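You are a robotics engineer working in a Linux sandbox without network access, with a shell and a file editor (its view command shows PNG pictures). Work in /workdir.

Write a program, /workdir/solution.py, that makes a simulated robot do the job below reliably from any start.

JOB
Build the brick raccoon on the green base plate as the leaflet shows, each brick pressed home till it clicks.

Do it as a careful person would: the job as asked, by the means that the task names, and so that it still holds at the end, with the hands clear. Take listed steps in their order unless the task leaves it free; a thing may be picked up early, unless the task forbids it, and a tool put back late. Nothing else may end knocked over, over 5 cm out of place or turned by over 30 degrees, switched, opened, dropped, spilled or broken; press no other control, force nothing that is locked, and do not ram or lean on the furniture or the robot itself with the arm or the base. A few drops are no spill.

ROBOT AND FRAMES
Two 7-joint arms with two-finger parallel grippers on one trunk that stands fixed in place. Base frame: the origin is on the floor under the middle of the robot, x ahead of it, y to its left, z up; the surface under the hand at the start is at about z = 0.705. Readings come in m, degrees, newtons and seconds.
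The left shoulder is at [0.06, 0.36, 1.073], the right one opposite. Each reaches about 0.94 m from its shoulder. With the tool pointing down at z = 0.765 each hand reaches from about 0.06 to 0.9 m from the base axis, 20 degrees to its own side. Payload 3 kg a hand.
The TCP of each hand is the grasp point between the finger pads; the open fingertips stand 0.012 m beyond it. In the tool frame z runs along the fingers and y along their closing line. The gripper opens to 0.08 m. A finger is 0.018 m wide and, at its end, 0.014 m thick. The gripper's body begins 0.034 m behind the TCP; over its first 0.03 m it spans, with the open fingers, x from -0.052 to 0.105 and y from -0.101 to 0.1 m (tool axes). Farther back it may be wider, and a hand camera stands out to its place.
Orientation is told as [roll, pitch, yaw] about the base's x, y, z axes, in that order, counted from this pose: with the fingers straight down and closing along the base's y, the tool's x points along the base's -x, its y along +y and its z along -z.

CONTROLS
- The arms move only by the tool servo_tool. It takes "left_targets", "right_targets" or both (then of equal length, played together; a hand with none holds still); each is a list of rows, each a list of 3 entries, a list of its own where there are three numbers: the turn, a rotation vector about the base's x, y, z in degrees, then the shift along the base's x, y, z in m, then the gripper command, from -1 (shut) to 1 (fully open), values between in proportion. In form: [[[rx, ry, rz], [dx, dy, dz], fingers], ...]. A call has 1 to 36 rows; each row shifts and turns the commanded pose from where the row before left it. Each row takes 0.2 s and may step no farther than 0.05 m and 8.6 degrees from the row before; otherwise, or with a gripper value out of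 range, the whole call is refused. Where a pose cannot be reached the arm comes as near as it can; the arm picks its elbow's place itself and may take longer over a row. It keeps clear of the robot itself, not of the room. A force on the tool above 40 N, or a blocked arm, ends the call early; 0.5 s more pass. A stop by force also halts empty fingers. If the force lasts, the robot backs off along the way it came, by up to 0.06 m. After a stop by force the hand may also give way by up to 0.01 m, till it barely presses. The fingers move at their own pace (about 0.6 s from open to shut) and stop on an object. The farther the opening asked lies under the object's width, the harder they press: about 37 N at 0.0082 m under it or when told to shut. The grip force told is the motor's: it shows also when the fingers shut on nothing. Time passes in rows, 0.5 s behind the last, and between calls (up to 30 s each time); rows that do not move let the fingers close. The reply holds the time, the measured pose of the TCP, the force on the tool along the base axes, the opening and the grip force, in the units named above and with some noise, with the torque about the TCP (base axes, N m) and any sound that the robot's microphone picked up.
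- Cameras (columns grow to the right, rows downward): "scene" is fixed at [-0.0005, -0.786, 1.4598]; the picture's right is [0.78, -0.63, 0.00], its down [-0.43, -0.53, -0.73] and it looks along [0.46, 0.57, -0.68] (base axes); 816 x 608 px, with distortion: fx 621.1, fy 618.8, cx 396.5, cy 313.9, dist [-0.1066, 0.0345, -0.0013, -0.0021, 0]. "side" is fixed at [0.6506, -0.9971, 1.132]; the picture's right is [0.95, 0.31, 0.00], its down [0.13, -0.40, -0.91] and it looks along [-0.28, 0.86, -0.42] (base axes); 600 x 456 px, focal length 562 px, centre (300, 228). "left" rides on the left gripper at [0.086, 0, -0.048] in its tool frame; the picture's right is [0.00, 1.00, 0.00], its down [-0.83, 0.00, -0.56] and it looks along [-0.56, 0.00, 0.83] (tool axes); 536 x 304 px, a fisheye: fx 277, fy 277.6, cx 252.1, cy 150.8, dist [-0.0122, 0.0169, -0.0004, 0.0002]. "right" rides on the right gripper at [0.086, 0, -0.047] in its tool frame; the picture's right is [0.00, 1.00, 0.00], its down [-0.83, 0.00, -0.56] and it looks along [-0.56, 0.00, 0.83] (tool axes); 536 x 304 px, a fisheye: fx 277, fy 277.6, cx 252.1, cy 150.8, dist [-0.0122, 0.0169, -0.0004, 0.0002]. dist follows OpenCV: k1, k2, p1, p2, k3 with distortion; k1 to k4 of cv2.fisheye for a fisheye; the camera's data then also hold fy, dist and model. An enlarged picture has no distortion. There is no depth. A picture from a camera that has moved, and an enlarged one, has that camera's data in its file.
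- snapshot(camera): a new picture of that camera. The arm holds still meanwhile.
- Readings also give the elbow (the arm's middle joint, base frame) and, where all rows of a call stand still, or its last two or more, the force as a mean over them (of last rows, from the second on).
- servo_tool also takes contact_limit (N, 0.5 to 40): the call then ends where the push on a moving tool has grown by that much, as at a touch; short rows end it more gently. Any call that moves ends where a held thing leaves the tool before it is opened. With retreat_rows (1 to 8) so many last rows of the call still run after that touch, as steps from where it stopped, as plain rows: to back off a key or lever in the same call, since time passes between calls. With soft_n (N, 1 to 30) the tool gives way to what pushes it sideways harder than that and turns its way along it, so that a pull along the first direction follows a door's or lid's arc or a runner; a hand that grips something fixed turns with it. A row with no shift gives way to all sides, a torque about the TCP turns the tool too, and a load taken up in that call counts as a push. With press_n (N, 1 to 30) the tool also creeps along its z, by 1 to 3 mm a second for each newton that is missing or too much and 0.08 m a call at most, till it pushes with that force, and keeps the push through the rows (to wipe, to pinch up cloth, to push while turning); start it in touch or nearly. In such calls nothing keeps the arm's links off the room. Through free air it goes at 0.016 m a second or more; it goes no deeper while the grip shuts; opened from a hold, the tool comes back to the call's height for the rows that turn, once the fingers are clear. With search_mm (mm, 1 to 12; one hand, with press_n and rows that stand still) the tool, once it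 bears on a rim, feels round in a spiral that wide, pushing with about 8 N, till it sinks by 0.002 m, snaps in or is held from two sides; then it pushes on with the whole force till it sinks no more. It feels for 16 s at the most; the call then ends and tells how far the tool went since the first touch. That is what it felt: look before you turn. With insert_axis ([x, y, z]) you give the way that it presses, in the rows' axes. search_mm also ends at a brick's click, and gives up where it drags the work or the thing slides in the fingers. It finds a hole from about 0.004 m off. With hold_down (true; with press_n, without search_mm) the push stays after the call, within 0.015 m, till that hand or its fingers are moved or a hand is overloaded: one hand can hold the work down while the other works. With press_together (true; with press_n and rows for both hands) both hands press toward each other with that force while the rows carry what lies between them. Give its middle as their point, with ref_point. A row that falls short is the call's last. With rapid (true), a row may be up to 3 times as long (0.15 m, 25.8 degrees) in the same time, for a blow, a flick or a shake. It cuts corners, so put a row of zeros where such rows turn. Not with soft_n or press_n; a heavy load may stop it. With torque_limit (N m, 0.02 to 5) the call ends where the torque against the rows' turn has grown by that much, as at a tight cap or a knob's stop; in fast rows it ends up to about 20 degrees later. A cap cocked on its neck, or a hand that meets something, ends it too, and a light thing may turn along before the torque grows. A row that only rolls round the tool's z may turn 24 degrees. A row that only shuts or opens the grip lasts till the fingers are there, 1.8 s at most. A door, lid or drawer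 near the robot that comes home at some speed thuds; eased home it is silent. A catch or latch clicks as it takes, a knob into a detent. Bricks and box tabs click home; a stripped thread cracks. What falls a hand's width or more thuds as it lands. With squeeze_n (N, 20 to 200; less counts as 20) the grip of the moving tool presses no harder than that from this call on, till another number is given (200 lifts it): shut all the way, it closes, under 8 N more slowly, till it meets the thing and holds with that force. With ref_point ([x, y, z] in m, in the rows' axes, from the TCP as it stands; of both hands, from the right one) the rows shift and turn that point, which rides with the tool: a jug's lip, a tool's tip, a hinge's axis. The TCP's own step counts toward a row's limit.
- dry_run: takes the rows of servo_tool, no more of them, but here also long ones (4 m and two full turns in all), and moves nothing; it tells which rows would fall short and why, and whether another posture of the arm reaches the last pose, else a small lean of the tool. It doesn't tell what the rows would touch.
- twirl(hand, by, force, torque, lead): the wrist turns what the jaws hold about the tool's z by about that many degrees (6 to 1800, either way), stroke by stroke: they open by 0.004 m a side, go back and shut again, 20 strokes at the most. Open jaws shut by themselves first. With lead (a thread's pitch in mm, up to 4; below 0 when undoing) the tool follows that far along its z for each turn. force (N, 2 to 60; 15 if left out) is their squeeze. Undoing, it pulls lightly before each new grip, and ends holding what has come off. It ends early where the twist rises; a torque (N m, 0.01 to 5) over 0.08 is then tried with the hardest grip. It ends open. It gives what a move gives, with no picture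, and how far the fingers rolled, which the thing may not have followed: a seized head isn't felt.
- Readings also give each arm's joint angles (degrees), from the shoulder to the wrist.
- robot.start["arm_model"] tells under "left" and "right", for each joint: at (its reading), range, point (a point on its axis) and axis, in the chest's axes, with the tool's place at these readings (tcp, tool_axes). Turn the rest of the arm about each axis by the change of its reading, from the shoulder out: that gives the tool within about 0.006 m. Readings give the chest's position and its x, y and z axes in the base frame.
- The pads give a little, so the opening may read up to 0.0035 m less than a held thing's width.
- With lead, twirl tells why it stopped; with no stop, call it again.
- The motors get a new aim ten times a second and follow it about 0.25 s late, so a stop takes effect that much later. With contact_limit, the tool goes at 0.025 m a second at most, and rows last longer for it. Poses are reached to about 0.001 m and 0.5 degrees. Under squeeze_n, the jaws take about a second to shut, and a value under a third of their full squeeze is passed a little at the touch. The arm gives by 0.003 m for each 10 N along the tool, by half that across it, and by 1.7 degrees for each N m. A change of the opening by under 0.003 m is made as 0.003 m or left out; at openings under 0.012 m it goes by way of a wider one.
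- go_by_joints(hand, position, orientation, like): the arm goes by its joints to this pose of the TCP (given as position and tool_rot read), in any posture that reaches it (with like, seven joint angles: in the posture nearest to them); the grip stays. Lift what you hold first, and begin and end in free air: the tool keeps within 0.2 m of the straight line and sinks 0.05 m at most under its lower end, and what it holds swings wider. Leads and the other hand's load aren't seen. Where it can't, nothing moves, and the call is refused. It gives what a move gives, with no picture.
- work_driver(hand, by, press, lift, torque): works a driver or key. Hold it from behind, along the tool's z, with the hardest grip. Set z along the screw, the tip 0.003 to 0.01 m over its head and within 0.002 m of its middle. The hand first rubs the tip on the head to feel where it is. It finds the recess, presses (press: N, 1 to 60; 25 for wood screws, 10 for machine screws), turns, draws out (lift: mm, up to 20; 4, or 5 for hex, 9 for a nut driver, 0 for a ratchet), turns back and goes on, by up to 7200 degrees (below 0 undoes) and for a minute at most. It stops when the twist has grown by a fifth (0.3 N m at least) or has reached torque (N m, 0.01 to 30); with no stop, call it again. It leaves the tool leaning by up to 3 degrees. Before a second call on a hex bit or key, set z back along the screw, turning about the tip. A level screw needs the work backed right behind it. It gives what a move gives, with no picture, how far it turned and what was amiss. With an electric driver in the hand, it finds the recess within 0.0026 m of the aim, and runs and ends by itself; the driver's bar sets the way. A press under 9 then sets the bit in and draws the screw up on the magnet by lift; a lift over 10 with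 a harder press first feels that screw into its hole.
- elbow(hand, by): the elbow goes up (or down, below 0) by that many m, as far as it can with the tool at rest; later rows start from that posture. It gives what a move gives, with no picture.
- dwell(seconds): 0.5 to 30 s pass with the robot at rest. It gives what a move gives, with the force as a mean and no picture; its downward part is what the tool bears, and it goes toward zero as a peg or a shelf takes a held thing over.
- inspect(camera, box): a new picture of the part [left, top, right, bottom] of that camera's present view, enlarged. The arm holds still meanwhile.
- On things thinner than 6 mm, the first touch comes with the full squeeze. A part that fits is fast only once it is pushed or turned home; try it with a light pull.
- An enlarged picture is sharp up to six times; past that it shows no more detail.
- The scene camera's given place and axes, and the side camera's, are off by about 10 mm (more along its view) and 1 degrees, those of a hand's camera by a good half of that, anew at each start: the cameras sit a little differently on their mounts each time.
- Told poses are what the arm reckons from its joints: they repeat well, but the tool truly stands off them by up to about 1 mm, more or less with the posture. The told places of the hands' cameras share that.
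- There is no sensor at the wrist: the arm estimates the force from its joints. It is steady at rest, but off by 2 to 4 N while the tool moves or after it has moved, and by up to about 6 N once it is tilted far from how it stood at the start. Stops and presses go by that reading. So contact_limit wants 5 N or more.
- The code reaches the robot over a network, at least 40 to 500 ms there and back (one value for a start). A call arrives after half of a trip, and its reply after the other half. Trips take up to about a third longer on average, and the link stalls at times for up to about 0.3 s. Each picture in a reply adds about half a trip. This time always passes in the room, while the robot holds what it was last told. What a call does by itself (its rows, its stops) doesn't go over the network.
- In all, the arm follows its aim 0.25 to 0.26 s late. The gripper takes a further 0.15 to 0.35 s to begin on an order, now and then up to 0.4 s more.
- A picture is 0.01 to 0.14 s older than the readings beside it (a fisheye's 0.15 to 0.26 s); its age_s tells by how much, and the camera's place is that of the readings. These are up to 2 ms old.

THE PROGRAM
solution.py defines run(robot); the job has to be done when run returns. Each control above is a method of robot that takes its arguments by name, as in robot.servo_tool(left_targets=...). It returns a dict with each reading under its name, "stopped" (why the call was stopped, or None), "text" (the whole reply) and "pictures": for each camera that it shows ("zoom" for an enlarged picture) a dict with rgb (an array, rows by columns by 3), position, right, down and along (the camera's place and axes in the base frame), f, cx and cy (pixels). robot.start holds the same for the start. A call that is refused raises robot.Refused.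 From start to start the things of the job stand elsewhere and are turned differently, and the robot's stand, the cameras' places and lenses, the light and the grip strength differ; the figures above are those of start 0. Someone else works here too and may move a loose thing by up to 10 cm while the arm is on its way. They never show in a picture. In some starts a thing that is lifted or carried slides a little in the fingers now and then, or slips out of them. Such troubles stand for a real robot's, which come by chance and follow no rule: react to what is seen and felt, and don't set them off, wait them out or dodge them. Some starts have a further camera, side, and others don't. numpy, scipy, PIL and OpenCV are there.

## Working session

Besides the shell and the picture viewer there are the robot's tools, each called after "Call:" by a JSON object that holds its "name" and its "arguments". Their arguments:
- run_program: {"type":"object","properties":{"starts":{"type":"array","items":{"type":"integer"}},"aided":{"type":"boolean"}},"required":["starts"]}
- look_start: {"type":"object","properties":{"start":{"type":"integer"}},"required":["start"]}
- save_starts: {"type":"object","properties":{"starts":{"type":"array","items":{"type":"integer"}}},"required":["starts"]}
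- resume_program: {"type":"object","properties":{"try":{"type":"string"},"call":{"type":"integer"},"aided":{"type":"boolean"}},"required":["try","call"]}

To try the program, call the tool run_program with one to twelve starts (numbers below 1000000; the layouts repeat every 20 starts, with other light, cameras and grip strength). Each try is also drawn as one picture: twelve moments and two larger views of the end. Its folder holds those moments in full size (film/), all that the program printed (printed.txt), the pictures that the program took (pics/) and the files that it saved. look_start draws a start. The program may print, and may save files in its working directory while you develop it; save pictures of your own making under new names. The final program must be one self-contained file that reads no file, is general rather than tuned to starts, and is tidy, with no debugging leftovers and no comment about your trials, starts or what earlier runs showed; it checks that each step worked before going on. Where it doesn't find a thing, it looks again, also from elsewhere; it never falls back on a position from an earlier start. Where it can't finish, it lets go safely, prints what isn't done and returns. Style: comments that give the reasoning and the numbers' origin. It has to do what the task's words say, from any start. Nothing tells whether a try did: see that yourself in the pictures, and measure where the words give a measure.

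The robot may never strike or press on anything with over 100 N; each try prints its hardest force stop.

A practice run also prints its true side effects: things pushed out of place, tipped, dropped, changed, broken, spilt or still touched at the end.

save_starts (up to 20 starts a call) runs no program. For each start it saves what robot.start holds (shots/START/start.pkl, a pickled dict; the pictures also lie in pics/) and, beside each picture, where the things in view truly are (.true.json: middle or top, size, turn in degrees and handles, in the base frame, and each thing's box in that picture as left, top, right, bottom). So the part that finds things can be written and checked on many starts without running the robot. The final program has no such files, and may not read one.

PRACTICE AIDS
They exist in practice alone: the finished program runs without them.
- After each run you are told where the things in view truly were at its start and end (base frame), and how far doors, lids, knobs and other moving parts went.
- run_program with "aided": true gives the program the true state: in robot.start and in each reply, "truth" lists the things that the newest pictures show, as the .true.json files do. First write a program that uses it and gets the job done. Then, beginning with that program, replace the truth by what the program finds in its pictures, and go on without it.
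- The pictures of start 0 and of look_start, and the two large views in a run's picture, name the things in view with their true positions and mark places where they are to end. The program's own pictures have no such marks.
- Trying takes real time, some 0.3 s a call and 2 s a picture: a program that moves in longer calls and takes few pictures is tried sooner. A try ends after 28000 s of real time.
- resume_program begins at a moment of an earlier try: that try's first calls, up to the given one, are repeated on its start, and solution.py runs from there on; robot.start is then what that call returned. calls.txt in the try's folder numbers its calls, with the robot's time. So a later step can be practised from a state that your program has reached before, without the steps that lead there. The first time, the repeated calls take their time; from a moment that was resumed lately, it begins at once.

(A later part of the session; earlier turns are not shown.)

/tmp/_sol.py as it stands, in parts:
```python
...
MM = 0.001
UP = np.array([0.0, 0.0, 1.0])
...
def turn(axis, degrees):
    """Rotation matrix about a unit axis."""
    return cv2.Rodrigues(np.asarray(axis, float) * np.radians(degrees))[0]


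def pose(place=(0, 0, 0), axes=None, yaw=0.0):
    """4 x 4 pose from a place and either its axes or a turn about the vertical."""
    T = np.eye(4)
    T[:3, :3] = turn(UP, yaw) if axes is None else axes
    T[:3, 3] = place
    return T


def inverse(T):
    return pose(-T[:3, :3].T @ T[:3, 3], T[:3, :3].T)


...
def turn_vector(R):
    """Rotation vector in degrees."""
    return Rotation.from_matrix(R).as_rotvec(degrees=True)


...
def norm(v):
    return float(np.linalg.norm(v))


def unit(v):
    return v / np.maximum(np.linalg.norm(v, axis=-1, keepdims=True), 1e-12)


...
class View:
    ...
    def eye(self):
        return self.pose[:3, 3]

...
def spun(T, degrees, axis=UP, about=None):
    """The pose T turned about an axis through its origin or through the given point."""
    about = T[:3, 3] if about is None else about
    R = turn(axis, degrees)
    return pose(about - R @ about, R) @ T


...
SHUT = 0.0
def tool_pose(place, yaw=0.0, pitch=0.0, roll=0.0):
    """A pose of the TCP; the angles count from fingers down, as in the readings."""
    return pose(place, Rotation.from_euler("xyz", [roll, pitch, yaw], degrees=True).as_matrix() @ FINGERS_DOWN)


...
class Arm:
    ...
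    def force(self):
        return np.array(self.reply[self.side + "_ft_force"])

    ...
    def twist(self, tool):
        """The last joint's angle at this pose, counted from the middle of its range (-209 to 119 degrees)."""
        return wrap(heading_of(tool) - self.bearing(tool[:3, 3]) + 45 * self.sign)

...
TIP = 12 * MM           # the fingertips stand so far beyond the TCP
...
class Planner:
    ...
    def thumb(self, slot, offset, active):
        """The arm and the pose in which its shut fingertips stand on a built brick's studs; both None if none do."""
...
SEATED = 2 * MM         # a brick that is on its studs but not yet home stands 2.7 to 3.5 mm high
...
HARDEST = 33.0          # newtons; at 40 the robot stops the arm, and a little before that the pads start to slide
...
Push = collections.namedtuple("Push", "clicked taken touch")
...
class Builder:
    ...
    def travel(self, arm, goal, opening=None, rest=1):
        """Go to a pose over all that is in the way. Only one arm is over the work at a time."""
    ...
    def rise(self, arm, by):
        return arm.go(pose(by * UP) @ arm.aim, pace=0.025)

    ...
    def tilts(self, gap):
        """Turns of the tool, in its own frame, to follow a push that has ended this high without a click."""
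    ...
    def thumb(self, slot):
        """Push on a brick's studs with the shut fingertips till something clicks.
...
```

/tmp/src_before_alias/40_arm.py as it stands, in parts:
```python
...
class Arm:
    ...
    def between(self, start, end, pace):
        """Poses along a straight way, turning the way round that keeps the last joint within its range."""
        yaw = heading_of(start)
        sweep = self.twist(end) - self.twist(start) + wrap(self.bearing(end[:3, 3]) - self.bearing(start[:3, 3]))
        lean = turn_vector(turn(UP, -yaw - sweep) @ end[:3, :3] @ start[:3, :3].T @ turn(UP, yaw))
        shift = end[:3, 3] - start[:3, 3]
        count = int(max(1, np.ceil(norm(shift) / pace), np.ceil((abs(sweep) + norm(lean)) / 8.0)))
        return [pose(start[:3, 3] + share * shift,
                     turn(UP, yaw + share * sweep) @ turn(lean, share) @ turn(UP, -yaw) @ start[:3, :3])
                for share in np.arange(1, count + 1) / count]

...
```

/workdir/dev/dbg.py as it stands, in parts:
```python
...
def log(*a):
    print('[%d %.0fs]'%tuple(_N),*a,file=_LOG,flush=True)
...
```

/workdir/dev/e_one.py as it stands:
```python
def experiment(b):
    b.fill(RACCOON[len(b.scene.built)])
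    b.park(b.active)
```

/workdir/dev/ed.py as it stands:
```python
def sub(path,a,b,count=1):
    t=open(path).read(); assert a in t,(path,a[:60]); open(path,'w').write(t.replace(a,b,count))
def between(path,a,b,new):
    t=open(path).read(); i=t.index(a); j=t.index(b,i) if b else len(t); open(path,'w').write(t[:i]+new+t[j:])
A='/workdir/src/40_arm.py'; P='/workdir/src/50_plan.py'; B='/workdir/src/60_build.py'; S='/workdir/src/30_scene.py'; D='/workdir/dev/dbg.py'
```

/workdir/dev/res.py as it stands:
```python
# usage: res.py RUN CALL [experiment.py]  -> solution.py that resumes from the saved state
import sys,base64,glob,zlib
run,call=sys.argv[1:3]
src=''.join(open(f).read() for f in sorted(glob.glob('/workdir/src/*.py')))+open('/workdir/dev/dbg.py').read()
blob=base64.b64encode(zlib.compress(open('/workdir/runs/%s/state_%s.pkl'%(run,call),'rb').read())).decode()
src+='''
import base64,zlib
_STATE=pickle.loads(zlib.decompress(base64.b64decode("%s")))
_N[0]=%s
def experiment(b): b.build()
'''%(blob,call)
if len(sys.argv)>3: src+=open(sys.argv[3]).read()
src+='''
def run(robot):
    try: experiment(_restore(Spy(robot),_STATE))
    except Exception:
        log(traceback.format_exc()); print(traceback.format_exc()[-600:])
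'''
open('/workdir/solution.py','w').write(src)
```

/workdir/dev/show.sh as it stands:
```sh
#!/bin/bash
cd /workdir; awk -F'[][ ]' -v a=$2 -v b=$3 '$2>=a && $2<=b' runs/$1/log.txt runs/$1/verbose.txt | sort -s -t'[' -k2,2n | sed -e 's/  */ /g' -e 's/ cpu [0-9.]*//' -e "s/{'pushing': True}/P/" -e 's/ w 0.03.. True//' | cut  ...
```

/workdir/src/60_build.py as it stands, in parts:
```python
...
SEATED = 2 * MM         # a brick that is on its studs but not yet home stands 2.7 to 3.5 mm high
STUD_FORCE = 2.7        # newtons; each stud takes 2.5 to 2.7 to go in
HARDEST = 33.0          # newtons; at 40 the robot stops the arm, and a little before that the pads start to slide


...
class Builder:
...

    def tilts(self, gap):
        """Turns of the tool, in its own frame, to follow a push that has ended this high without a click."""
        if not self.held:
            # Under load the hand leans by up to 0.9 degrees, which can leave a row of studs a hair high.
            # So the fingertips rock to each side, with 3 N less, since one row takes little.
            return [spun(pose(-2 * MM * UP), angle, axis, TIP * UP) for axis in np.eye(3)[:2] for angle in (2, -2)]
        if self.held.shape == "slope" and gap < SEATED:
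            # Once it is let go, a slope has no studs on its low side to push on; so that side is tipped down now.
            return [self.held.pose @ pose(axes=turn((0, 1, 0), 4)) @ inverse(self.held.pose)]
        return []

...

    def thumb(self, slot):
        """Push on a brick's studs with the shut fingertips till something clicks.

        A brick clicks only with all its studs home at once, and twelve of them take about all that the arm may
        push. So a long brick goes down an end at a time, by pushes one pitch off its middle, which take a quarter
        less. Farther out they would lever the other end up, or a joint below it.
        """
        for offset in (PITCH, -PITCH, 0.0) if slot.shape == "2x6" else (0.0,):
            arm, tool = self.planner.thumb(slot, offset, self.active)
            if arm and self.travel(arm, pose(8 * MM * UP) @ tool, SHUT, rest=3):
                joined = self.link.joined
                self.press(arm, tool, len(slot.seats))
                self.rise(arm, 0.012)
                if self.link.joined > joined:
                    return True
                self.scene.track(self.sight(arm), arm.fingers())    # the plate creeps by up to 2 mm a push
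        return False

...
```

View /workdir/view/a.png

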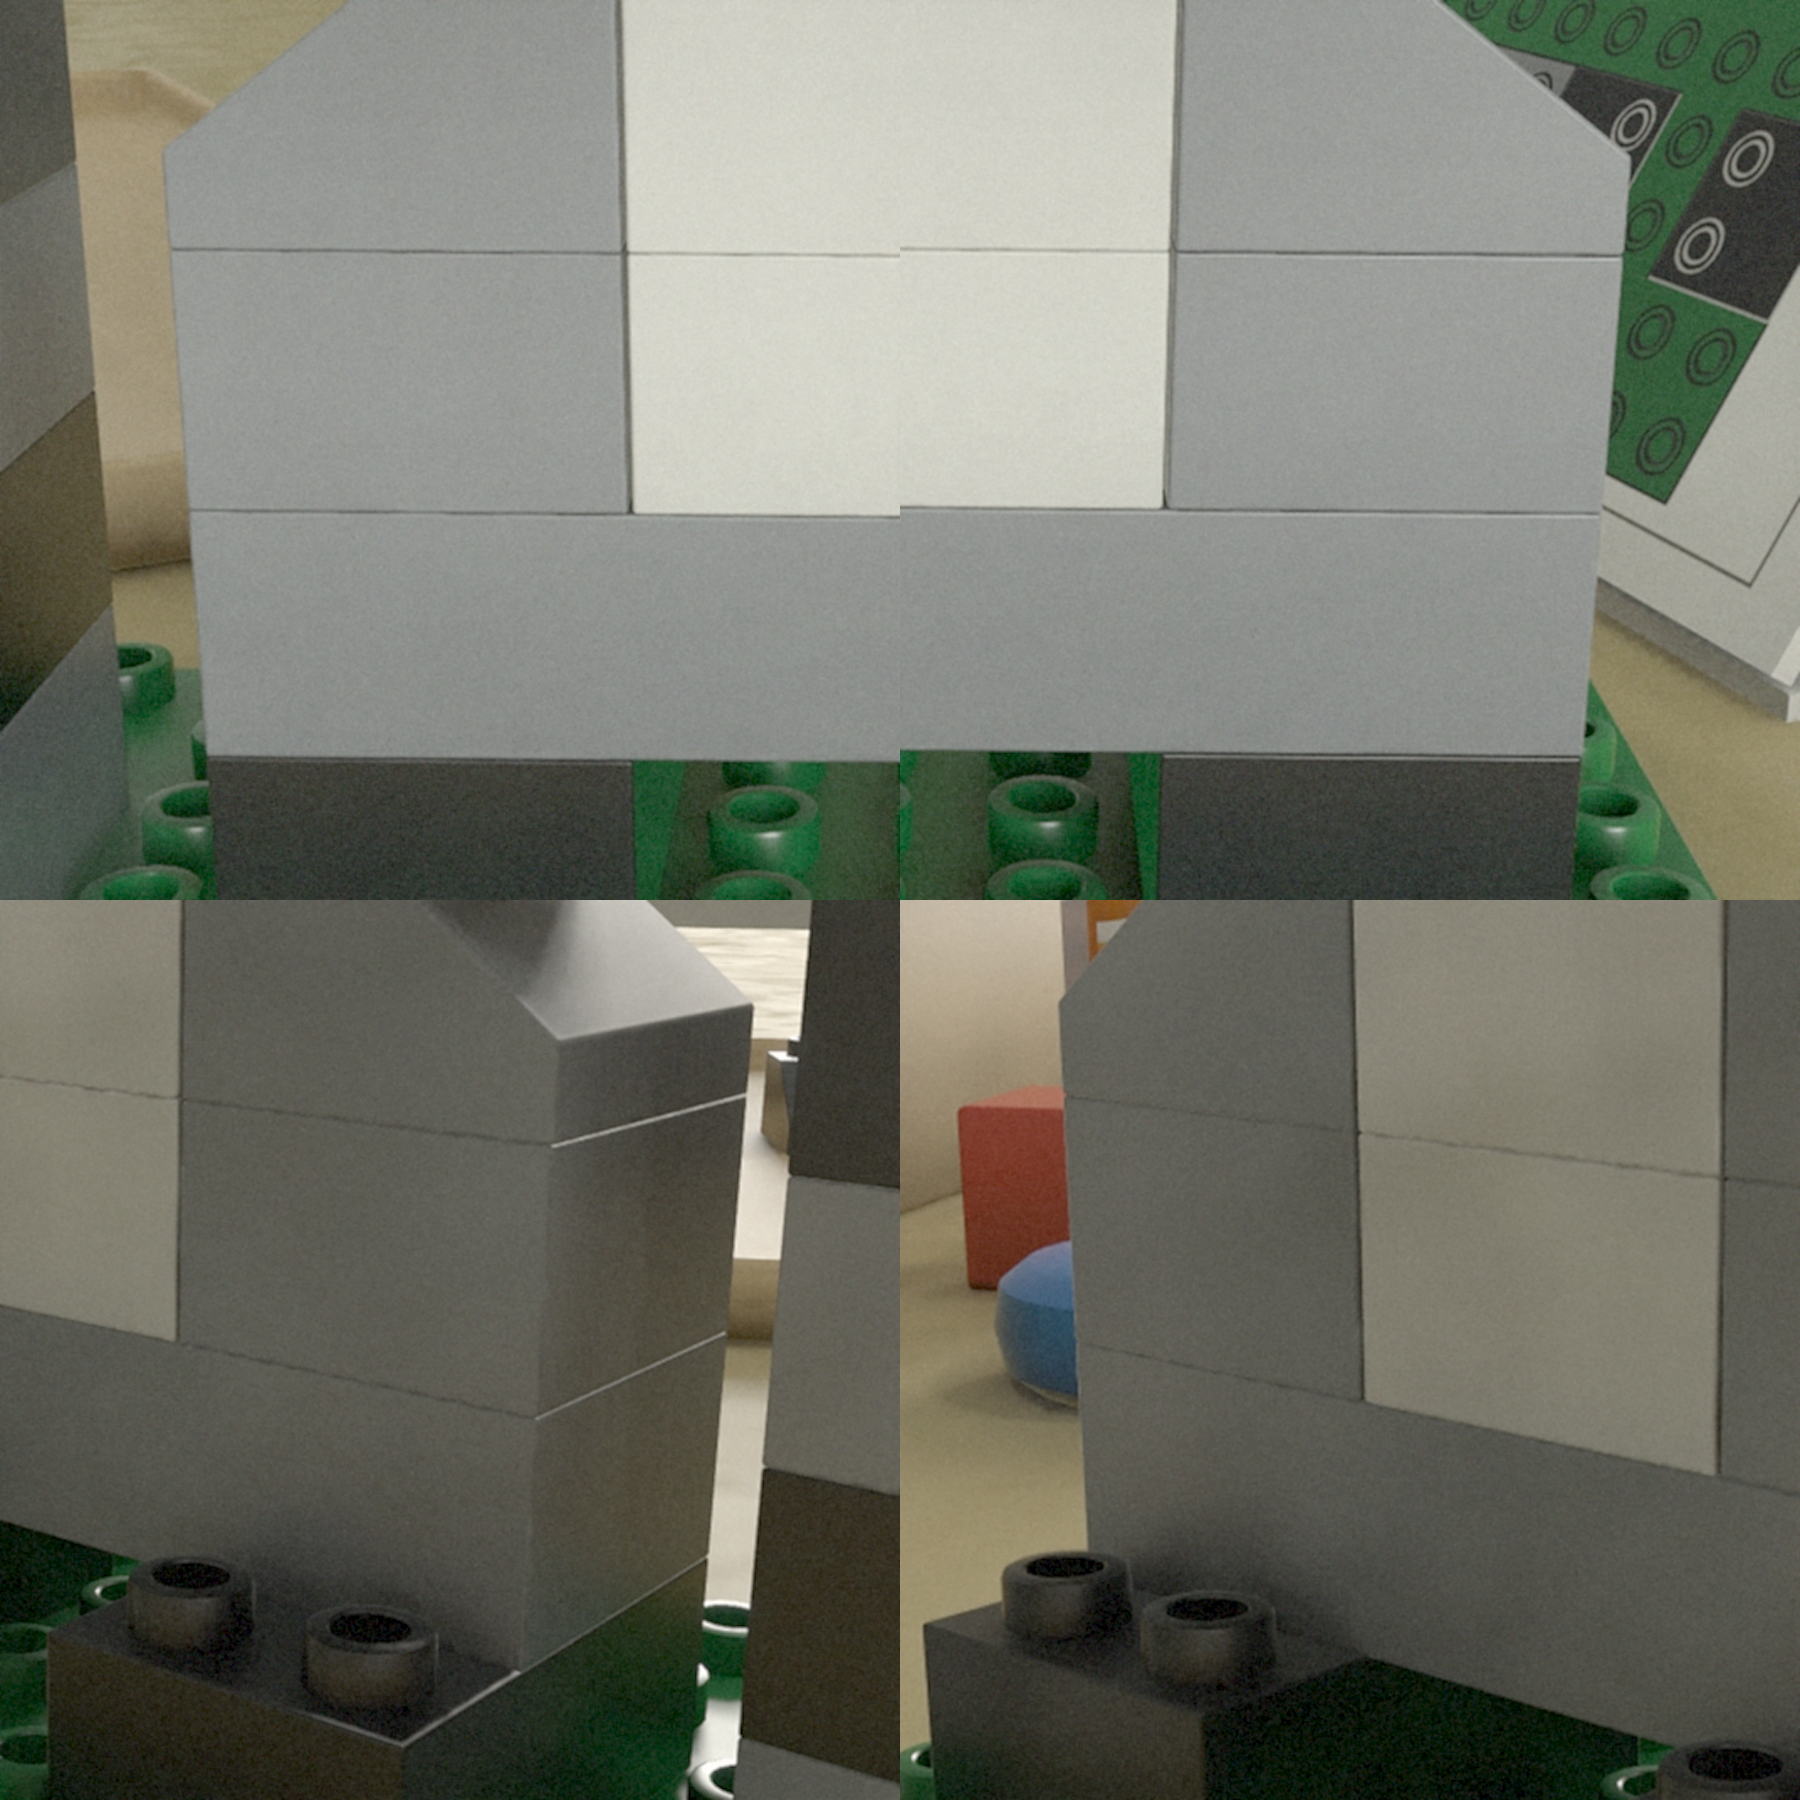

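```bash
cd /workdir && grep -h -o "heard: [a-z, ]*" runs/*/log.txt | sort | uniq -c; grep -n "click, click" runs/*/log.txt | cut -c1-170; echo; awk -F'[][ ]' '$2>=213 && $2<=260' runs/042_start316/log.txt | grep -E "PRESS|THUMB|heard|FIRM|FILL|finish" | cut -c1-200; echo; awk -F'[][ ]' '$2>=480 && $2<=700' runs/042_start314/log.txt | grep -E "PRESS|heard|FIRM|FILL|finish" | cut -c1-200;  awk -F'[][ ]' '$2>=480 {if ($NF!=l) printf "%s:J%s ",$2,$NF; l=$NF}' runs/042_start314/verbose.txt
```

```text
     39 heard: click
     61 heard: click 
      1 heard: click, click
      1 heard: click, pop
      1 heard: click, pop, pop
      1 heard: click, pop, pop, pop 
     10 heard: pop
      1 heard: pop 
      1 heard: pop, click
      1 heard: pop, pop
      6 heard: thud
      1 heard: thud 
runs/023_start119/log.txt:158:[310 534s]   servo left 2 {} pos [0.6577, 0.0223, 0.7892] F [-2.5, 0.6, 9.5] w 0.0307 heard: click, click

[213 436s]   finish True joined 4 built 5 DOUBT
[227 454s]   PRESS False taken None at (0.5 0.7) -0.3|1 -0.4|4 -0.4|7 -0.4|11 -0.4|14 -0.4|18 -0.4|22 -0.4|25 -0.4|29 -0.4|31 -0.4|32 -0.2|1 -0.2|1 drift (-0.0 0.0)
[237 466s]   PRESS False taken None at (0.0 0.3) -0.2|3 -0.3|7 -0.4|10 -0.2|14 -0.2|16 -0.2|22 -0.3|4 -0.3|3 drift (0.0 -0.2)
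[247 479s]   PRESS False taken None at (0.1 0.5) -0.1|2 -0.3|5 -0.2|8 -0.2|12 -0.2|14 -0.2|19 -0.2|2 -0.2|1 drift (0.3 0.5)
[257 492s]   PRESS False taken None at (0.5 1.1) 0.3|1 -0.3|4 -0.3|8 -0.3|11 -0.3|14 -0.3|20 -0.2|1 -0.2|1 drift (0.6 0.1)

[487 921s]   PRESS False taken 2x6 at (-0.3 -0.2) 3.5|6 3.3|9 3.2|12 3.1|16 3.0|20 2.8|22 2.8|26 2.7|28 2.6|30 2.6|32 2.6|33 2.5|5 2.6|1 drift (-0.3 -2.0)
[504 946s]   PRESS False taken None at (0.1 -0.4) 1.5|4 1.5|10 1.5|12 1.5|16 1.5|18 1.4|22 1.4|25 1.4|28 1.3|30 1.3|32 1.3|33 1.4|6 1.4|3 drift (-1.6 -1.2)
[516 963s]   PRESS False taken None at (0.0 0.9) 1.3|6 1.4|8 1.2|12 1.2|15 -0.7|14 -0.8|16 -0.8|20 -0.8|24 -0.7|3 -0.7|1 drift (-0.5 -0.3)
[528 982s]   PRESS False taken None at (-0.4 0.5) 3.1|7 2.8|11 2.1|14 1.7|17 0.4|16 -1.1|18 -1.1|21 -1.1|24 -0.9|3 -0.9|2 drift (0.1 0.1)
[540 1000s]   PRESS False taken None at (-0.8 0.5) 0.2|3 0.3|5 0.3|10 0.2|12 0.2|15 -0.9|18 -1.3|21 -1.3|24 -0.9|5 -0.8|3 drift (0.5 0.8)
[552 1017s]   PRESS False taken None at (-0.3 -0.1) 0.1|2 -0.7|5 -0.6|9 -0.7|12 -0.7|15 -0.7|17 -1.0|20 -1.0|23 -0.9|4 -0.9|4 drift (0.1 0.2)
[560 1029s]   servo right 2 {} pos [0.7151, 0.0224, 0.8626] F [-1.4, -0.8, 18.0] w 0.0 heard: pop
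[562 1032s]   PRESS False taken None at (0.3 0.6) -0.3|2 -0.8|4 -0.8|8 -0.9|11 -0.9|16 -1.0|18 -0.9|3 -0.9|2 drift (0.3 0.6)
[575 1051s]   PRESS False taken None at (0.4 0.5) -0.2|2 -1.0|4 -1.0|8 -1.0|11 -1.0|15 -1.0|17 -1.1|20 -1.1|23 -1.1|26 -1.0|3 -1.0|3 drift (0.5 0.4)
[593 1076s]   PRESS False taken None at (-0.4 0.3) 0.3|3 -1.1|4 -1.2|8 -1.2|10 -1.2|15 -1.2|17 -1.2|21 -1.2|23 -1.2|26 -1.2|28 -1.2|30 -1.2|32 -1.2|33 -1.1|3 -1.1|2 drift (0.1 0.3)
[603 1090s]   PRESS True taken None at (-0.1 0.0) -0.2|2 -0.8|5 -0.8|9 -0.9|11 -0.9|14 -0.9|18 -0.9|22 -0.9|2 drift (0.3 0.3)
[604 1091s]   finish True joined 17 built 18 DOUBT
[620 1114s]   PRESS False taken None at (-0.4 -0.4) -0.4|2 -0.9|5 -0.9|8 -1.0|10 -1.0|15 -1.0|18 -1.0|21 -1.0|23 -1.0|26 -1.0|29 -1.0|31 -1.0|32 -1.0|33 -0.9|4 -0.9|3 drift (-0.1 -0.3)
[632 1131s]   PRESS False taken None at (-0.2 0.1) 0.7|4 -0.9|5 -1.0|8 -1.0|11 -1.0|14 -1.0|18 -1.0|21 -1.0|24 -0.9|2 -1.1|3 drift (0.5 -1.0)
[645 1150s]   PRESS False taken None at (-0.1 -0.2) 0.2|1 -1.2|4 -1.2|7 -1.2|10 -1.3|14 -1.3|17 -1.3|20 -1.3|22 -1.3|25 -1.3|3 -1.3|2 drift (0.4 0.0)
[657 1168s]   PRESS False taken None at (-0.0 0.3) -0.5|3 -1.1|5 -1.1|8 -1.1|11 -1.1|16 -1.1|18 -1.1|21 -1.1|24 -1.1|3 -1.1|3 drift (0.1 0.4)
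[669 1185s]   PRESS False taken None at (0.3 -0.1) 0.4|3 -1.3|5 -1.3|8 -1.3|12 -1.3|16 -1.3|18 -1.3|21 -1.3|23 -1.3|3 -1.3|2 drift (0.5 -0.0)
[681 1202s]   PRESS False taken None at (-0.6 0.5) -0.2|4 -1.2|5 -1.2|9 -1.2|11 -1.2|14 -1.3|18 -1.3|21 -1.3|24 -1.1|2 -1.1|2 drift (0.2 -0.0)
[693 1220s]   PRESS False taken None at (-0.3 -0.0) -0.1|2 -1.1|5 -1.1|8 -1.1|11 -1.1|14 -1.1|18 -1.1|21 -1.1|24 -1.0|3 -1.0|3 drift (0.2 0.3)
480:J17 560:J16 602:J17 801:J18 849:J19 
```

```bash
cd /workdir && for r in 023_start117:530 023_start115:500; do echo == $r; awk -F'[][ ]' -v a=${r#*:} '$2>=a' runs/${r%:*}/log.txt | grep -E "PRESS|THUMB|heard|FIRM|FILL|finish" | cut -c1-200 | head -30; cat runs/${r%:*}/printed.txt | head -3; done; sed -n 1,60p src/10_geometry.py
```

```text
== 023_start117:530
[535 964s]   servo left 2 {} pos [0.6189, -0.0425, 0.8665] F [-6.1, 1.0, 30.7] w 0.0306 heard: pop, pop
[537 966s]   servo left 2 {} pos [0.6194, -0.0435, 0.8659] F [-5.0, 0.7, 32.5] w 0.0306 heard: click, pop, pop
[538 968s]   PRESS True taken slope at (-0.3 0.1) 3.0|5 2.8|7 1.6|9 1.6|12 1.5|16 1.5|19 1.4|22 1.3|27 1.2|28 0.9|31 0.8|32 0.3|32 0.3|-2 drift (-3.0 -0.2)
[541 970s]   finish True joined 16 built 20 DOUBT
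[557 992s]   PRESS False taken None at (-0.2 0.2) 0.2|-2 -0.4|2 -0.4|6 -0.4|8 -0.5|12 -0.5|16 -0.6|20 -0.8|23 -0.8|26 -0.8|28 -0.8|30 -1.0|30 -1.0|34 -0.6|-2 -0.6|-2 drift (0.3 0.2)
[558 992s]   THUMB step 9: black slope at stud +1 False
[568 1006s]   PRESS True taken None at (-0.1 0.4) 4.2|7 3.7|10 2.8|13 0.4|12 -0.0|16 -0.4|20 -0.4|24 -0.6|27 -0.3|0 drift (-0.0 0.9)
[569 1007s]   THUMB step 9: black slope at stud -3 True
[575 1015s]   PRESS True taken None at (-0.1 -0.3) -0.0|-1 -0.1|2 -0.1|6 -0.1|11 -0.0|-2 drift (-0.7 0.1)
[576 1016s]   THUMB step 8: grey 2x6 at stud -1 True
[576 1016s]   THUMB step 7: black 2x2 at stud +1 False
[576 1016s]   THUMB step 7: black 2x2 at stud -3 False
[576 1016s]   THUMB step 7: grey 2x2 at stud -1 False
[576 1016s]   THUMB step 6: white 2x6 at stud -1 False
[576 1016s]   THUMB step 5: black slope at stud +4 False
[576 1016s]   THUMB step 5: grey slope at stud +1 False
[576 1016s]   THUMB step 5: grey slope at stud -3 False
[576 1016s]   THUMB step 5: white 2x2 at stud -1 False
[576 1016s]   THUMB step 4: grey 2x2 at stud +4 False
[576 1016s]   THUMB step 4: grey 2x2 at stud +1 False
[576 1016s]   THUMB step 4: grey 2x2 at stud -3 False
[576 1016s]   THUMB step 4: white 2x2 at stud -1 False
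[576 1016s]   THUMB step 3: black 2x2 at stud +4 False
[576 1016s]   THUMB step 3: grey 2x6 at stud -1 False
[576 1016s]   THUMB step 2: grey 2x2 at stud +4 False
[576 1016s]   THUMB step 2: black 2x3 at stud +1 False
[576 1016s]   THUMB step 2: black 2x3 at stud -3 False
[576 1016s] FIRM done 18 20
Not finished: a joint has not clicked.
== 023_start115:500
[502 1002s]   PRESS False taken slope at (-0.2 -0.1) 3.2|7 2.8|11 1.7|13 1.7|18 1.6|23 1.5|28 1.4|30 1.4|32 1.0|33 1.0|4 1.0|4 drift (-0.1 0.2)
[516 1022s]   servo left 2 {} pos [0.5183, 0.004, 0.8815] F [-1.0, 0.1, 2.9] w 0.0101 heard: click, pop, pop, pop | stops so far: 1, the hardest at 40 N | stopped in row 2 (left hand): the force on th
[517 1024s]   PRESS True taken None at (0.8 -0.2) 0.8|2 0.8|7 0.7|11 0.7|15 0.6|18 0.5|25 0.4|28 0.4|30 0.3|33 0.1|3 0.3|1 drift (-0.2 0.4)
[518 1025s]   THUMB step 9: black slope at stud -3 False
[531 1043s]   PRESS False taken None at (0.2 0.3) 0.3|2 0.2|8 0.2|12 0.2|16 0.1|20 0.1|24 0.1|28 0.1|30 -0.0|34 0.3|2 0.4|1 drift (-0.2 0.6)
[532 1045s]   THUMB step 9: black slope at stud -3 False
[532 1045s]   finish True joined 16 built 19 DOUBT
[544 1062s]   PRESS False taken None at (-0.3 0.7) 0.3|2 0.2|7 0.2|12 0.2|15 0.1|19 0.1|24 0.1|27 0.1|32 0.1|34 0.3|3 0.4|1 drift (-0.7 1.6)
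[545 1063s]   THUMB step 9: black slope at stud -3 False
[551 1072s]   servo left 2 {} pos [0.5299, 0.0425, 0.8632] F [-2.6, 4.4, 22.3] w 0.0006 heard: click | stops so far: 1, the hardest at 40 N
[552 1073s]   PRESS True taken None at (-0.1 0.3) 1.5|4 1.5|10 1.5|15 1.4|18 1.0|22 1.1|2 drift (0.8 0.2)
[553 1075s]   THUMB step 8: grey 2x6 at stud -1 True
[553 1075s]   THUMB step 7: black 2x2 at stud +1 False
[553 1075s]   THUMB step 7: black 2x2 at stud -3 False
[553 1075s]   THUMB step 7: grey 2x2 at stud -1 False
[553 1075s]   THUMB step 6: white 2x6 at stud -1 False
[553 1075s]   THUMB step 5: black slope at stud +4 False
[553 1075s]   THUMB step 5: grey slope at stud +1 False
[553 1075s]   THUMB step 5: grey slope at stud -3 False
[553 1075s]   THUMB step 5: white 2x2 at stud -1 False
[553 1075s]   THUMB step 4: grey 2x2 at stud +4 False
[553 1075s]   THUMB step 4: grey 2x2 at stud +1 False
[553 1075s]   THUMB step 4: grey 2x2 at stud -3 False
[553 1075s]   THUMB step 4: white 2x2 at stud -1 False
[553 1075s]   THUMB step 3: black 2x2 at stud +4 False
[553 1075s]   THUMB step 3: grey 2x6 at stud -1 False
[553 1075s]   THUMB step 2: grey 2x2 at stud +4 False
[553 1075s]   THUMB step 2: black 2x3 at stud +1 False
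[553 1075s]   THUMB step 2: black 2x3 at stud -3 False
[553 1075s] FIRM done 17 19
Not finished: a joint has not clicked.
"""Builds the brick raccoon on the green base plate, with the cameras on the hands.

1. Each hand's camera is calibrated on the bare plate. Views from above then give the trays, the loose bricks
   and the other things on the table.
2. For each place in the leaflet, a brick, an arm and a grip are chosen so that the hand has room both where it
   takes the brick and where it sets it. Where there is none, the brick or a neighbour is moved first.
3. The held brick and the building are fitted in one picture. The brick is lined up by that and pressed, a few
   newtons more each time, till it clicks; a last picture confirms its place.
4. A brick or a plate that is no longer where it was is looked for. A brick that has slipped out of the fingers
   is found from all round, stood up again and used.

Lengths are in metres and angles in degrees. A pose is a 4 x 4 matrix, in the base frame unless said otherwise.
"""
import collections
import contextlib
import functools
import itertools
import re

import cv2
import numpy as np
from scipy.optimize import least_squares, linear_sum_assignment
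from scipy.spatial.transform import Rotation


# ---- Geometry and the bricks' shapes

MM = 0.001
UP = np.array([0.0, 0.0, 1.0])
CHANCE = np.random.default_rng(0)

# Sizes of the bricks, measured in enlarged pictures against the 16 mm stud pitch.
PITCH = 16 * MM
HEIGHT = 19.2 * MM
PLATE_HEIGHT = 6.4 * MM
STUD_HEIGHT = 4.2 * MM
STUD_RADIUS = 4.6 * MM
HOLE_RADIUS = 2.85 * MM
SLOPE_LIP = 6.7 * MM
PLAY = 0.1 * MM         # each wall stands so far inside its grid line
BEVEL = 0.1 * MM        # and the edges that show lie this much further in


def turn(axis, degrees):
    """Rotation matrix about a unit axis."""
    return cv2.Rodrigues(np.asarray(axis, float) * np.radians(degrees))[0]


def pose(place=(0, 0, 0), axes=None, yaw=0.0):
    """4 x 4 pose from a place and either its axes or a turn about the vertical."""
    T = np.eye(4)
    T[:3, :3] = turn(UP, yaw) if axes is None else axes
    T[:3, 3] = place
    return T


def inverse(T):
    return pose(-T[:3, :3].T @ T[:3, 3], T[:3, :3].T)
```

```bash
cd /workdir && grep "FILL" runs/051_start335/log.txt | sed -n '5p;15p'; cat > /tmp/exp.py <<'E'
def experiment(b):
    sc=b.scene; arm=b.active; slot=sc.built[-1]
    tools=[sc.plate@slot.pose@tool_pose((0,0,0.0195),a) for a in (0,180)]
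    tool=min(tools,key=lambda T:abs(arm.twist(T)-arm.twist(arm.tool)))
    b.travel(arm,pose(0.03*UP)@tool,0.041); arm.go(tool,contact_limit=9); arm.go(arm.aim,opening=SHUT)
    tool=arm.aim
    def go(depth,roll):
        T=spun(pose(-depth*MM*UP)@tool,roll,tool[:3,0],tool[:3,3]-0.0195*UP)
        T=pose(unit((arm.shoulder-tool[:3,3])*[1,1,0])*0.3*max(0,depth-4)*MM)@T
        arm.go(T,pushing=True,pace=3*MM); log('depth',depth,'roll',roll,'F',arm.force,'tq',arm.reply[arm.side+'_wrist_torque'],'rot',turn_vector(tool[:3,:3].T@arm.tool[:3,:3]).round(1),dict(b.link.sounds))
    for d,r in ((4,0),(8,0),(10,0),(10,3),(10,6),(10,9),(10,12),(10,6),(10,0),(14,0),(17,0),(17,-2),(17,-4),(17,0),(0,0)): go(d,r)
    arm.go(arm.aim,opening=0.041); b.rise(arm,0.03)
    log('thumb',b.thumb(slot),dict(b.link.sounds))
E
python dev/res.py 051_start335 $(grep "FILL" runs/051_start335/log.txt | sed -n '5p' | sed 's/^\[\([0-9]*\).*/\1/') /tmp/exp.py
```

```text
[139 270s] == FILL step 3: black 2x2 at stud +4
[357 622s] == FILL step 7: grey 2x2 at stud -1
```

Call:
{"name": "resume_program", "arguments": {"try": "051_start335", "call": 139}}

```text
start 335: the program ran to its end; ended at 354 s after 73 calls; force stops 1, the hardest at 40 N; side effects: none; picture: runs/055_start335/film.png
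truly, at the start (base frame, m): green base plate middle [0.522, 0.06, 0.71], turned 77.0 degrees; black two-by-three brick middle [0.535, -0.274, 0.722], turned 81.0 degrees; black two-by-three brick middle [0.563, -0.36, 0.722], turned -155.0 degrees; grey two-by-two brick middle [0.479, 0.321, 0.722], turned 87.0 degrees; grey two-by-six brick middle [0.39, 0.076, 0.717], turned 180.0 degrees; black two-by-two brick middle [0.537, 0.569, 0.717], turned -104.0 degrees; grey two-by-two brick middle [0.438, 0.439, 0.722], turned 175.0 degrees; white two-by-two brick middle [0.389, -0.273, 0.722], turned 141.0 degrees; grey two-by-two brick middle [0.394, -0.445, 0.717], turned -98.0 degrees; grey two-by-two brick middle [0.503, -0.125, 0.722], turned -54.0 degrees; grey two-by-two sloped brick middle [0.366, 0.53, 0.717], turned 8.0 degrees; white two-by-two brick middle [0.329, 0.434, 0.717], turned -171.0 degrees; grey two-by-two sloped brick middle [0.496, -0.449, 0.717], turned -42.0 degrees; black two-by-two sloped brick middle [0.473, -0.259, 0.722], turned 94.0 degrees; white two-by-six brick middle [0.541, 0.291, 0.722], turned -89.0 degrees; black two-by-two brick middle [0.444, -0.144, 0.722], turned -121.0 degrees
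truly, at the end (base frame, m): green base plate middle [0.527, 0.058, 0.71], turned 76.0 degrees; black two-by-three brick middle [0.524, 0.009, 0.723], turned 166.0 degrees; black two-by-three brick middle [0.539, 0.071, 0.723], turned 166.0 degrees; grey two-by-two brick middle [0.479, 0.321, 0.722], turned 87.0 degrees; grey two-by-six brick middle [0.524, 0.042, 0.742], turned 76.0 degrees; black two-by-two brick middle [0.537, 0.569, 0.717], turned -104.0 degrees; grey two-by-two brick middle [0.438, 0.439, 0.722], turned 175.0 degrees; white two-by-two brick middle [0.389, -0.273, 0.722], turned 141.0 degrees; grey two-by-two brick middle [0.394, -0.445, 0.717], turned -98.0 degrees; grey two-by-two brick middle [0.503, -0.125, 0.722], turned -54.0 degrees; grey two-by-two sloped brick middle [0.366, 0.53, 0.717], turned 8.0 degrees; white two-by-two brick middle [0.329, 0.434, 0.717], turned -171.0 degrees; grey two-by-two sloped brick middle [0.496, -0.449, 0.717], turned -42.0 degrees; black two-by-two sloped brick middle [0.473, -0.259, 0.722], turned 94.0 degrees; white two-by-six brick middle [0.541, 0.291, 0.722], turned -89.0 degrees; black two-by-two brick middle [0.444, -0.144, 0.722], turned -121.0 degrees
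```

```bash
cd /workdir && cut -c1-220 runs/055_start335/log.txt
```

```text
[143 276s] depth 4 roll 0 F [-0.8  0.8  7.7] tq [-0.24, 0.29, -0.16] rot [ 0.1 -0.   0. ] {'click': 4}
[144 278s] depth 8 roll 0 F [-0.2 -0.3 13.4] tq [-0.24, -0.09, -0.19] rot [-0.1 -0.1  0. ] {'click': 4}
[145 279s] depth 10 roll 0 F [-2.1  1.4 20.7] tq [0.3, 0.44, 0.06] rot [-0.2 -0.1 -0.1] {'click': 4}
[146 280s] depth 10 roll 3 F [-4.9 -0.2 19. ] tq [0.19, -0.55, -0.13] rot [ 1.6 -0.1 -0.1] {'click': 4}
[147 281s]   servo left 2 {} pos [0.5228, 0.0425, 0.7498] F [-2.9, 1.2, 18.3] w 0.031 heard: pop
[147 281s] depth 10 roll 6 F [-2.9  1.2 18.3] tq [-0.27, -0.34, -0.29] rot [ 4.8 -0.1 -0.1] {'click': 4, 'pop': 1}
[148 282s] depth 10 roll 9 F [-2.2  1.3 18.1] tq [-0.1, -0.53, 0.08] rot [ 7.7 -0.2 -0.1] {'click': 4, 'pop': 1}
[149 283s] depth 10 roll 12 F [-2.2  2.  21. ] tq [0.09, -0.38, -0.09] rot [10.9 -0.1 -0.1] {'click': 4, 'pop': 1}
[150 284s] depth 10 roll 6 F [-2.3 -2.  16.9] tq [0.01, -0.19, -0.21] rot [ 5.5 -0.  -0.1] {'click': 4, 'pop': 1}
[151 285s]   servo left 2 {} pos [0.5217, 0.0426, 0.7495] F [0.0, 1.4, 17.1] w 0.031 heard: click, pop
[151 285s] depth 10 roll 0 F [ 0.   1.4 17.1] tq [0.17, 0.52, -0.13] rot [ 0.8 -0.1 -0.2] {'click': 5, 'pop': 2}
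[152 286s] depth 14 roll 0 F [ 0.6  1.7 25.9] tq [0.44, 0.72, -0.15] rot [ 0.5 -0.2 -0.2] {'click': 5, 'pop': 2}
[153 287s] depth 17 roll 0 F [ 1.3  0.1 28.5] tq [0.53, 0.13, 0.09] rot [ 0.3 -0.2 -0.2] {'click': 5, 'pop': 2}
[154 288s] depth 17 roll -2 F [ 0.3  1.6 31.7] tq [-0.14, 0.2, -0.08] rot [-2.5 -0.2 -0.3] {'click': 5, 'pop': 2}
[155 289s] depth 17 roll -4 F [ 1.8  1.4 29.4] tq [-0.2, 0.62, -0.12] rot [-3.7 -0.2 -0.3] {'click': 5, 'pop': 2}
[156 291s]   servo left 2 {} pos [0.5218, 0.0428, 0.748] F [0.5, -0.9, -0.7] w 0.031 heard: click | stops so far: 1, the hardest at 40 N | stopped in row 2 (left hand): the force on the tool passed its limit at 40 N (the
[156 291s] depth 17 roll 0 F [ 0.5 -0.9 -0.7] tq [-0.03, 0.07, 0.06] rot [-0.6 -0.1 -0.2] {'click': 6, 'pop': 2}
[157 292s] depth 0 roll 0 F [ 0.7 -0.1 -1.1] tq [-0.05, -0.01, -0.02] rot [-0.3  0.2 -0.3] {'click': 6, 'pop': 2}
[175 313s]   PRESS False taken None at (0.0 0.6) -0.3|0 -1.0|2 -1.0|6 -1.0|13 -1.0|16 -1.1|21 -1.1|24 -1.1|30 -1.1|33 -1.2|28 -0.7|26 -0.9|28 -0.9|28 -0.8|1 -0.8|1 drift (-0.3 0.4)
[177 314s]   track {} ('q 0.83', '(0.5264 0.0590 0.7060 y76.3)', 'tilt', [-0.07, -0.03], 'last 0.80') cpu 0.3
[192 332s]   PRESS False taken None at (0.0 0.5) -0.0|-0 -0.8|2 -0.8|8 -0.8|12 -0.8|16 -0.8|20 -0.8|24 -0.8|30 -0.9|28 -0.7|25 -0.9|24 -0.9|25 -0.9|2 -0.8|-1 drift (-0.1 1.3)
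[194 334s]   track {} ('q 0.89', '(0.5278 0.0581 0.7060 y76.3)', 'tilt', [-0.07, -0.03], 'last 0.89') cpu 0.2
[210 353s]   PRESS False taken None at (-0.5 0.8) 0.1|0 -0.9|2 -0.9|8 -0.9|13 -1.0|16 -1.0|20 -1.0|24 -1.0|28 -1.0|32 -0.9|29 -0.5|30 -0.7|29 -0.8|27 -0.6|-1 -0.6|-2 drift (-0.1 0.7)
[212 354s]   track {} ('q 0.84', '(0.5287 0.0576 0.7060 y76.3)', 'tilt', [-0.07, -0.04], 'last 0.84') cpu 0.3
[212 354s]   THUMB step 3: grey 2x6 at stud -1 False
[212 354s] thumb False {'click': 6, 'pop': 2}
```

```bash
cd /workdir && cp -r src /tmp/src_before_wiggle && cat > /tmp/e.py <<'E'
import sys; sys.path.insert(0,'/workdir/dev')
from ed import *
sub(A,'''        count = int(max(1, np.ceil(norm(shift) / pace), np.ceil((abs(sweep) + norm(lean)) / 8.0)))
''','''        # A degree swings the wrist by 4 mm, so a slow pace holds for turns too.
        count = int(np.ceil(max(1, norm(shift) / pace, (abs(sweep) + norm(lean)) / min(8.0, pace / (4 * MM)))))
''')
between(B,'    def tilts(self, gap):','    def thumb(','''    def tilts(self, gap, studs):
        """Turns of the tool, in its own frame, to follow a push that has ended this high without a click.

        Rocked across its two rows of studs, a brick goes down a row at a time, with half the force. That also
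        closes a row that a straight push has left a hair high.
        """
        if not self.held:
            return [spun(np.eye(4), angle, axis, TIP * UP) for axis in np.eye(3)[:2] for angle in (2, -2)]
        rocks = [spun(np.eye(4), 1.5 * (-1) ** k, (1, 0, 0), self.held.pose[:3, 3]) for k in range(studs)]
        if self.held.shape == "slope" and gap < SEATED:
            # Once it is let go, a slope has no studs on its low side to push on; so that side is tipped down now.
            return [self.held.pose @ pose(axes=turn((0, 1, 0), 4)) @ inverse(self.held.pose)] + rocks
        return rocks if gap < ENTERED else []

    def press(self, arm, tool, studs):
        """Push toward the pose that the tool has with the brick home, a few newtons more each call, and ease off.

        It ends at the click. The push stays within 10 N more than so many studs take; a harder one on a brick
        that stands askew only levers the joints below it open.
        """
        # Under load the arm gives away from its shoulder too, the more the lower it works. With this much
        # inward travel the sideways push on the building stays under 2 N.
        inward = unit((arm.shoulder - tool[:3, 3]) * [1, 1, 0]) * (0.7 * (arm.shoulder[2] - tool[2, 3]) + 0.09)
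        idle, before, touch = arm.force[2], self.link.sounds.copy(), None
        most = min(HARDEST, idle + 10 + STUD_FORCE * studs)

        def push(depth, target=tool):
            load = max(0.0, depth + (arm.tool - tool)[2, 3] - 4 * MM)
            going = arm.go(pose(load * inward - depth * UP) @ target, pushing=True, pace=3 * MM)
            gap, heard = (arm.tool - tool)[2, 3], self.link.sounds - before
            # A click while the brick is still high comes from a joint farther down.
            return going and not heard["pop"], gap, heard["click"] > 0 and gap < SEATED

        depth = 0.0
        while True:
            going, gap, clicked = push(depth)
            if touch is None and arm.force[2] - idle > 4:
                touch = arm.tool[:3, 3]
            if clicked or not going or not -SEATED < gap < 5.5 * MM or arm.force[2] > most:
                break
            depth += 2.2 * MM       # the arm is a spring of about 2 N a millimetre
        # Under load the hand leans by up to 0.9 degrees, which is made up for in rocking.
        level, sprung = pose(tool[:3, 3], tool[:3, :3] @ arm.tool[:3, :3].T @ tool[:3, :3]), depth + gap
        for tilt in self.tilts(gap, studs):
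            if going and not clicked:
                going, gap, clicked = push(sprung - gap, level @ tilt)
        if not clicked and gap < 5.5 * MM:
            _, gap, clicked = push(max(0.0, -gap), pose(tool[:3, 3], arm.aim[:3, :3]))     # it may yet give way
        touch = arm.tool[:3, 3] if touch is None else touch
        taken = gap < SEATED or gap < ENTERED and touch[2] - arm.tool[2, 3] > 0.45 * MM
        arm.go(arm.tool, pushing=True, pace=6 * MM)
        return Push(clicked, taken, touch)

''')
sub(B,'''HARDEST = 33.0          # newtons; at 40 the robot stops the arm, and a little before that the pads start to slide
''','''HARDEST = 24.0          # newtons; a step of the push and the jolts of rocking add to it, and at 40 the arm is stopped
''')
sub(B,'''STUD_FORCE = 2.7 ''','''ENTERED = 3.8 * MM      # one that has landed on top of them stands 4.2 mm high
STUD_FORCE = 2.7 ''')
E
python /tmp/e.py; python dev/res.py 051_start330 441 dev/e_one.py
```

```text
(no output)
```

Call:
{"name": "resume_program", "arguments": {"try": "051_start330", "call": 441}}

```text
start 330: the program ran to its end; ended at 776 s after 7 calls; force stops 0; side effects: coon is still touched; picture: runs/056_start330/film.png
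truly, at the start (base frame, m): green base plate middle [0.659, 0.022, 0.71], turned 153.0 degrees; black two-by-three brick middle [0.64, -0.253, 0.722], turned -91.0 degrees; black two-by-three brick middle [0.618, -0.379, 0.722], turned 5.0 degrees; grey two-by-two brick middle [0.579, 0.271, 0.722], turned 87.0 degrees; grey two-by-six brick middle [0.511, -0.214, 0.722], turned 89.0 degrees; black two-by-two brick middle [0.426, 0.331, 0.717], turned -90.0 degrees; grey two-by-two brick middle [0.566, 0.486, 0.717], turned 2.0 degrees; white two-by-two brick middle [0.52, -0.063, 0.717], turned -42.0 degrees; grey two-by-two brick middle [0.642, -0.32, 0.722], turned -159.0 degrees; grey two-by-two brick middle [0.641, -0.178, 0.722], turned -94.0 degrees; grey two-by-two sloped brick middle [0.479, 0.523, 0.717], turned -45.0 degrees; white two-by-two brick middle [0.435, 0.14, 0.717], turned 50.0 degrees; grey two-by-two sloped brick middle [0.543, -0.378, 0.722], turned -84.0 degrees; black two-by-two sloped brick middle [0.573, -0.309, 0.722], turned 94.0 degrees; white two-by-six brick middle [0.642, 0.241, 0.722], turned -89.0 degrees; black two-by-two brick middle [0.509, -0.301, 0.722], turned -100.0 degrees
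truly, at the end (base frame, m): green base plate middle [0.668, 0.022, 0.71], turned 151.0 degrees; black two-by-three brick middle [0.714, 0.005, 0.723], turned 61.0 degrees; black two-by-three brick middle [0.658, 0.036, 0.723], turned 61.0 degrees; grey two-by-two brick middle [0.612, 0.053, 0.761], turned 151.0 degrees; grey two-by-six brick middle [0.683, 0.013, 0.867], turned 151.0 degrees; black two-by-two brick middle [0.612, 0.053, 0.742], turned -119.0 degrees; grey two-by-two brick middle [0.654, 0.029, 0.761], turned -29.0 degrees; white two-by-two brick middle [0.682, 0.014, 0.761], turned 61.0 degrees; grey two-by-two brick middle [0.682, 0.014, 0.819], turned -29.0 degrees; grey two-by-two brick middle [0.71, -0.002, 0.762], turned -29.0 degrees; grey two-by-two sloped brick middle [0.654, 0.029, 0.781], turned 151.0 degrees; white two-by-two brick middle [0.682, 0.014, 0.781], turned 151.0 degrees; grey two-by-two sloped brick middle [0.71, -0.002, 0.781], turned -29.0 degrees; black two-by-two sloped brick middle [0.573, -0.309, 0.722], turned 94.0 degrees; white two-by-six brick middle [0.682, 0.014, 0.8], turned -29.0 degrees; black two-by-two brick middle [0.71, -0.002, 0.819], turned -29.0 degrees
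n.py", line 2393, in g
    def g(*a,**k): pre(*a,**k); return f(*a,**k)
                                       ~^^^^^^^^
  File "solution.py", line 2277, in fill
    elif self.place(move):
         ~~~~~~~~~~^^^^^^
  File "solution.py", line 2115, in place
    tool = self.take_aim(arm, seat, colours, wary=not low and not dazzled)
  File "solution.py", line 2341, in g
    t=time.process_time(); r=f(*a,**k); after(r,time.process_time()-t,*a,**k); return r
                                        ~~~~~^^^^^^^^^^^^^^^^^^^^^^^^^^^^^^^^
TypeError: <lambda>() got an unexpected keyword argument 'wary'
```

```bash
cd /workdir && bash dev/show.sh 056_start330 451 520 230
```

```text
(no output)
```

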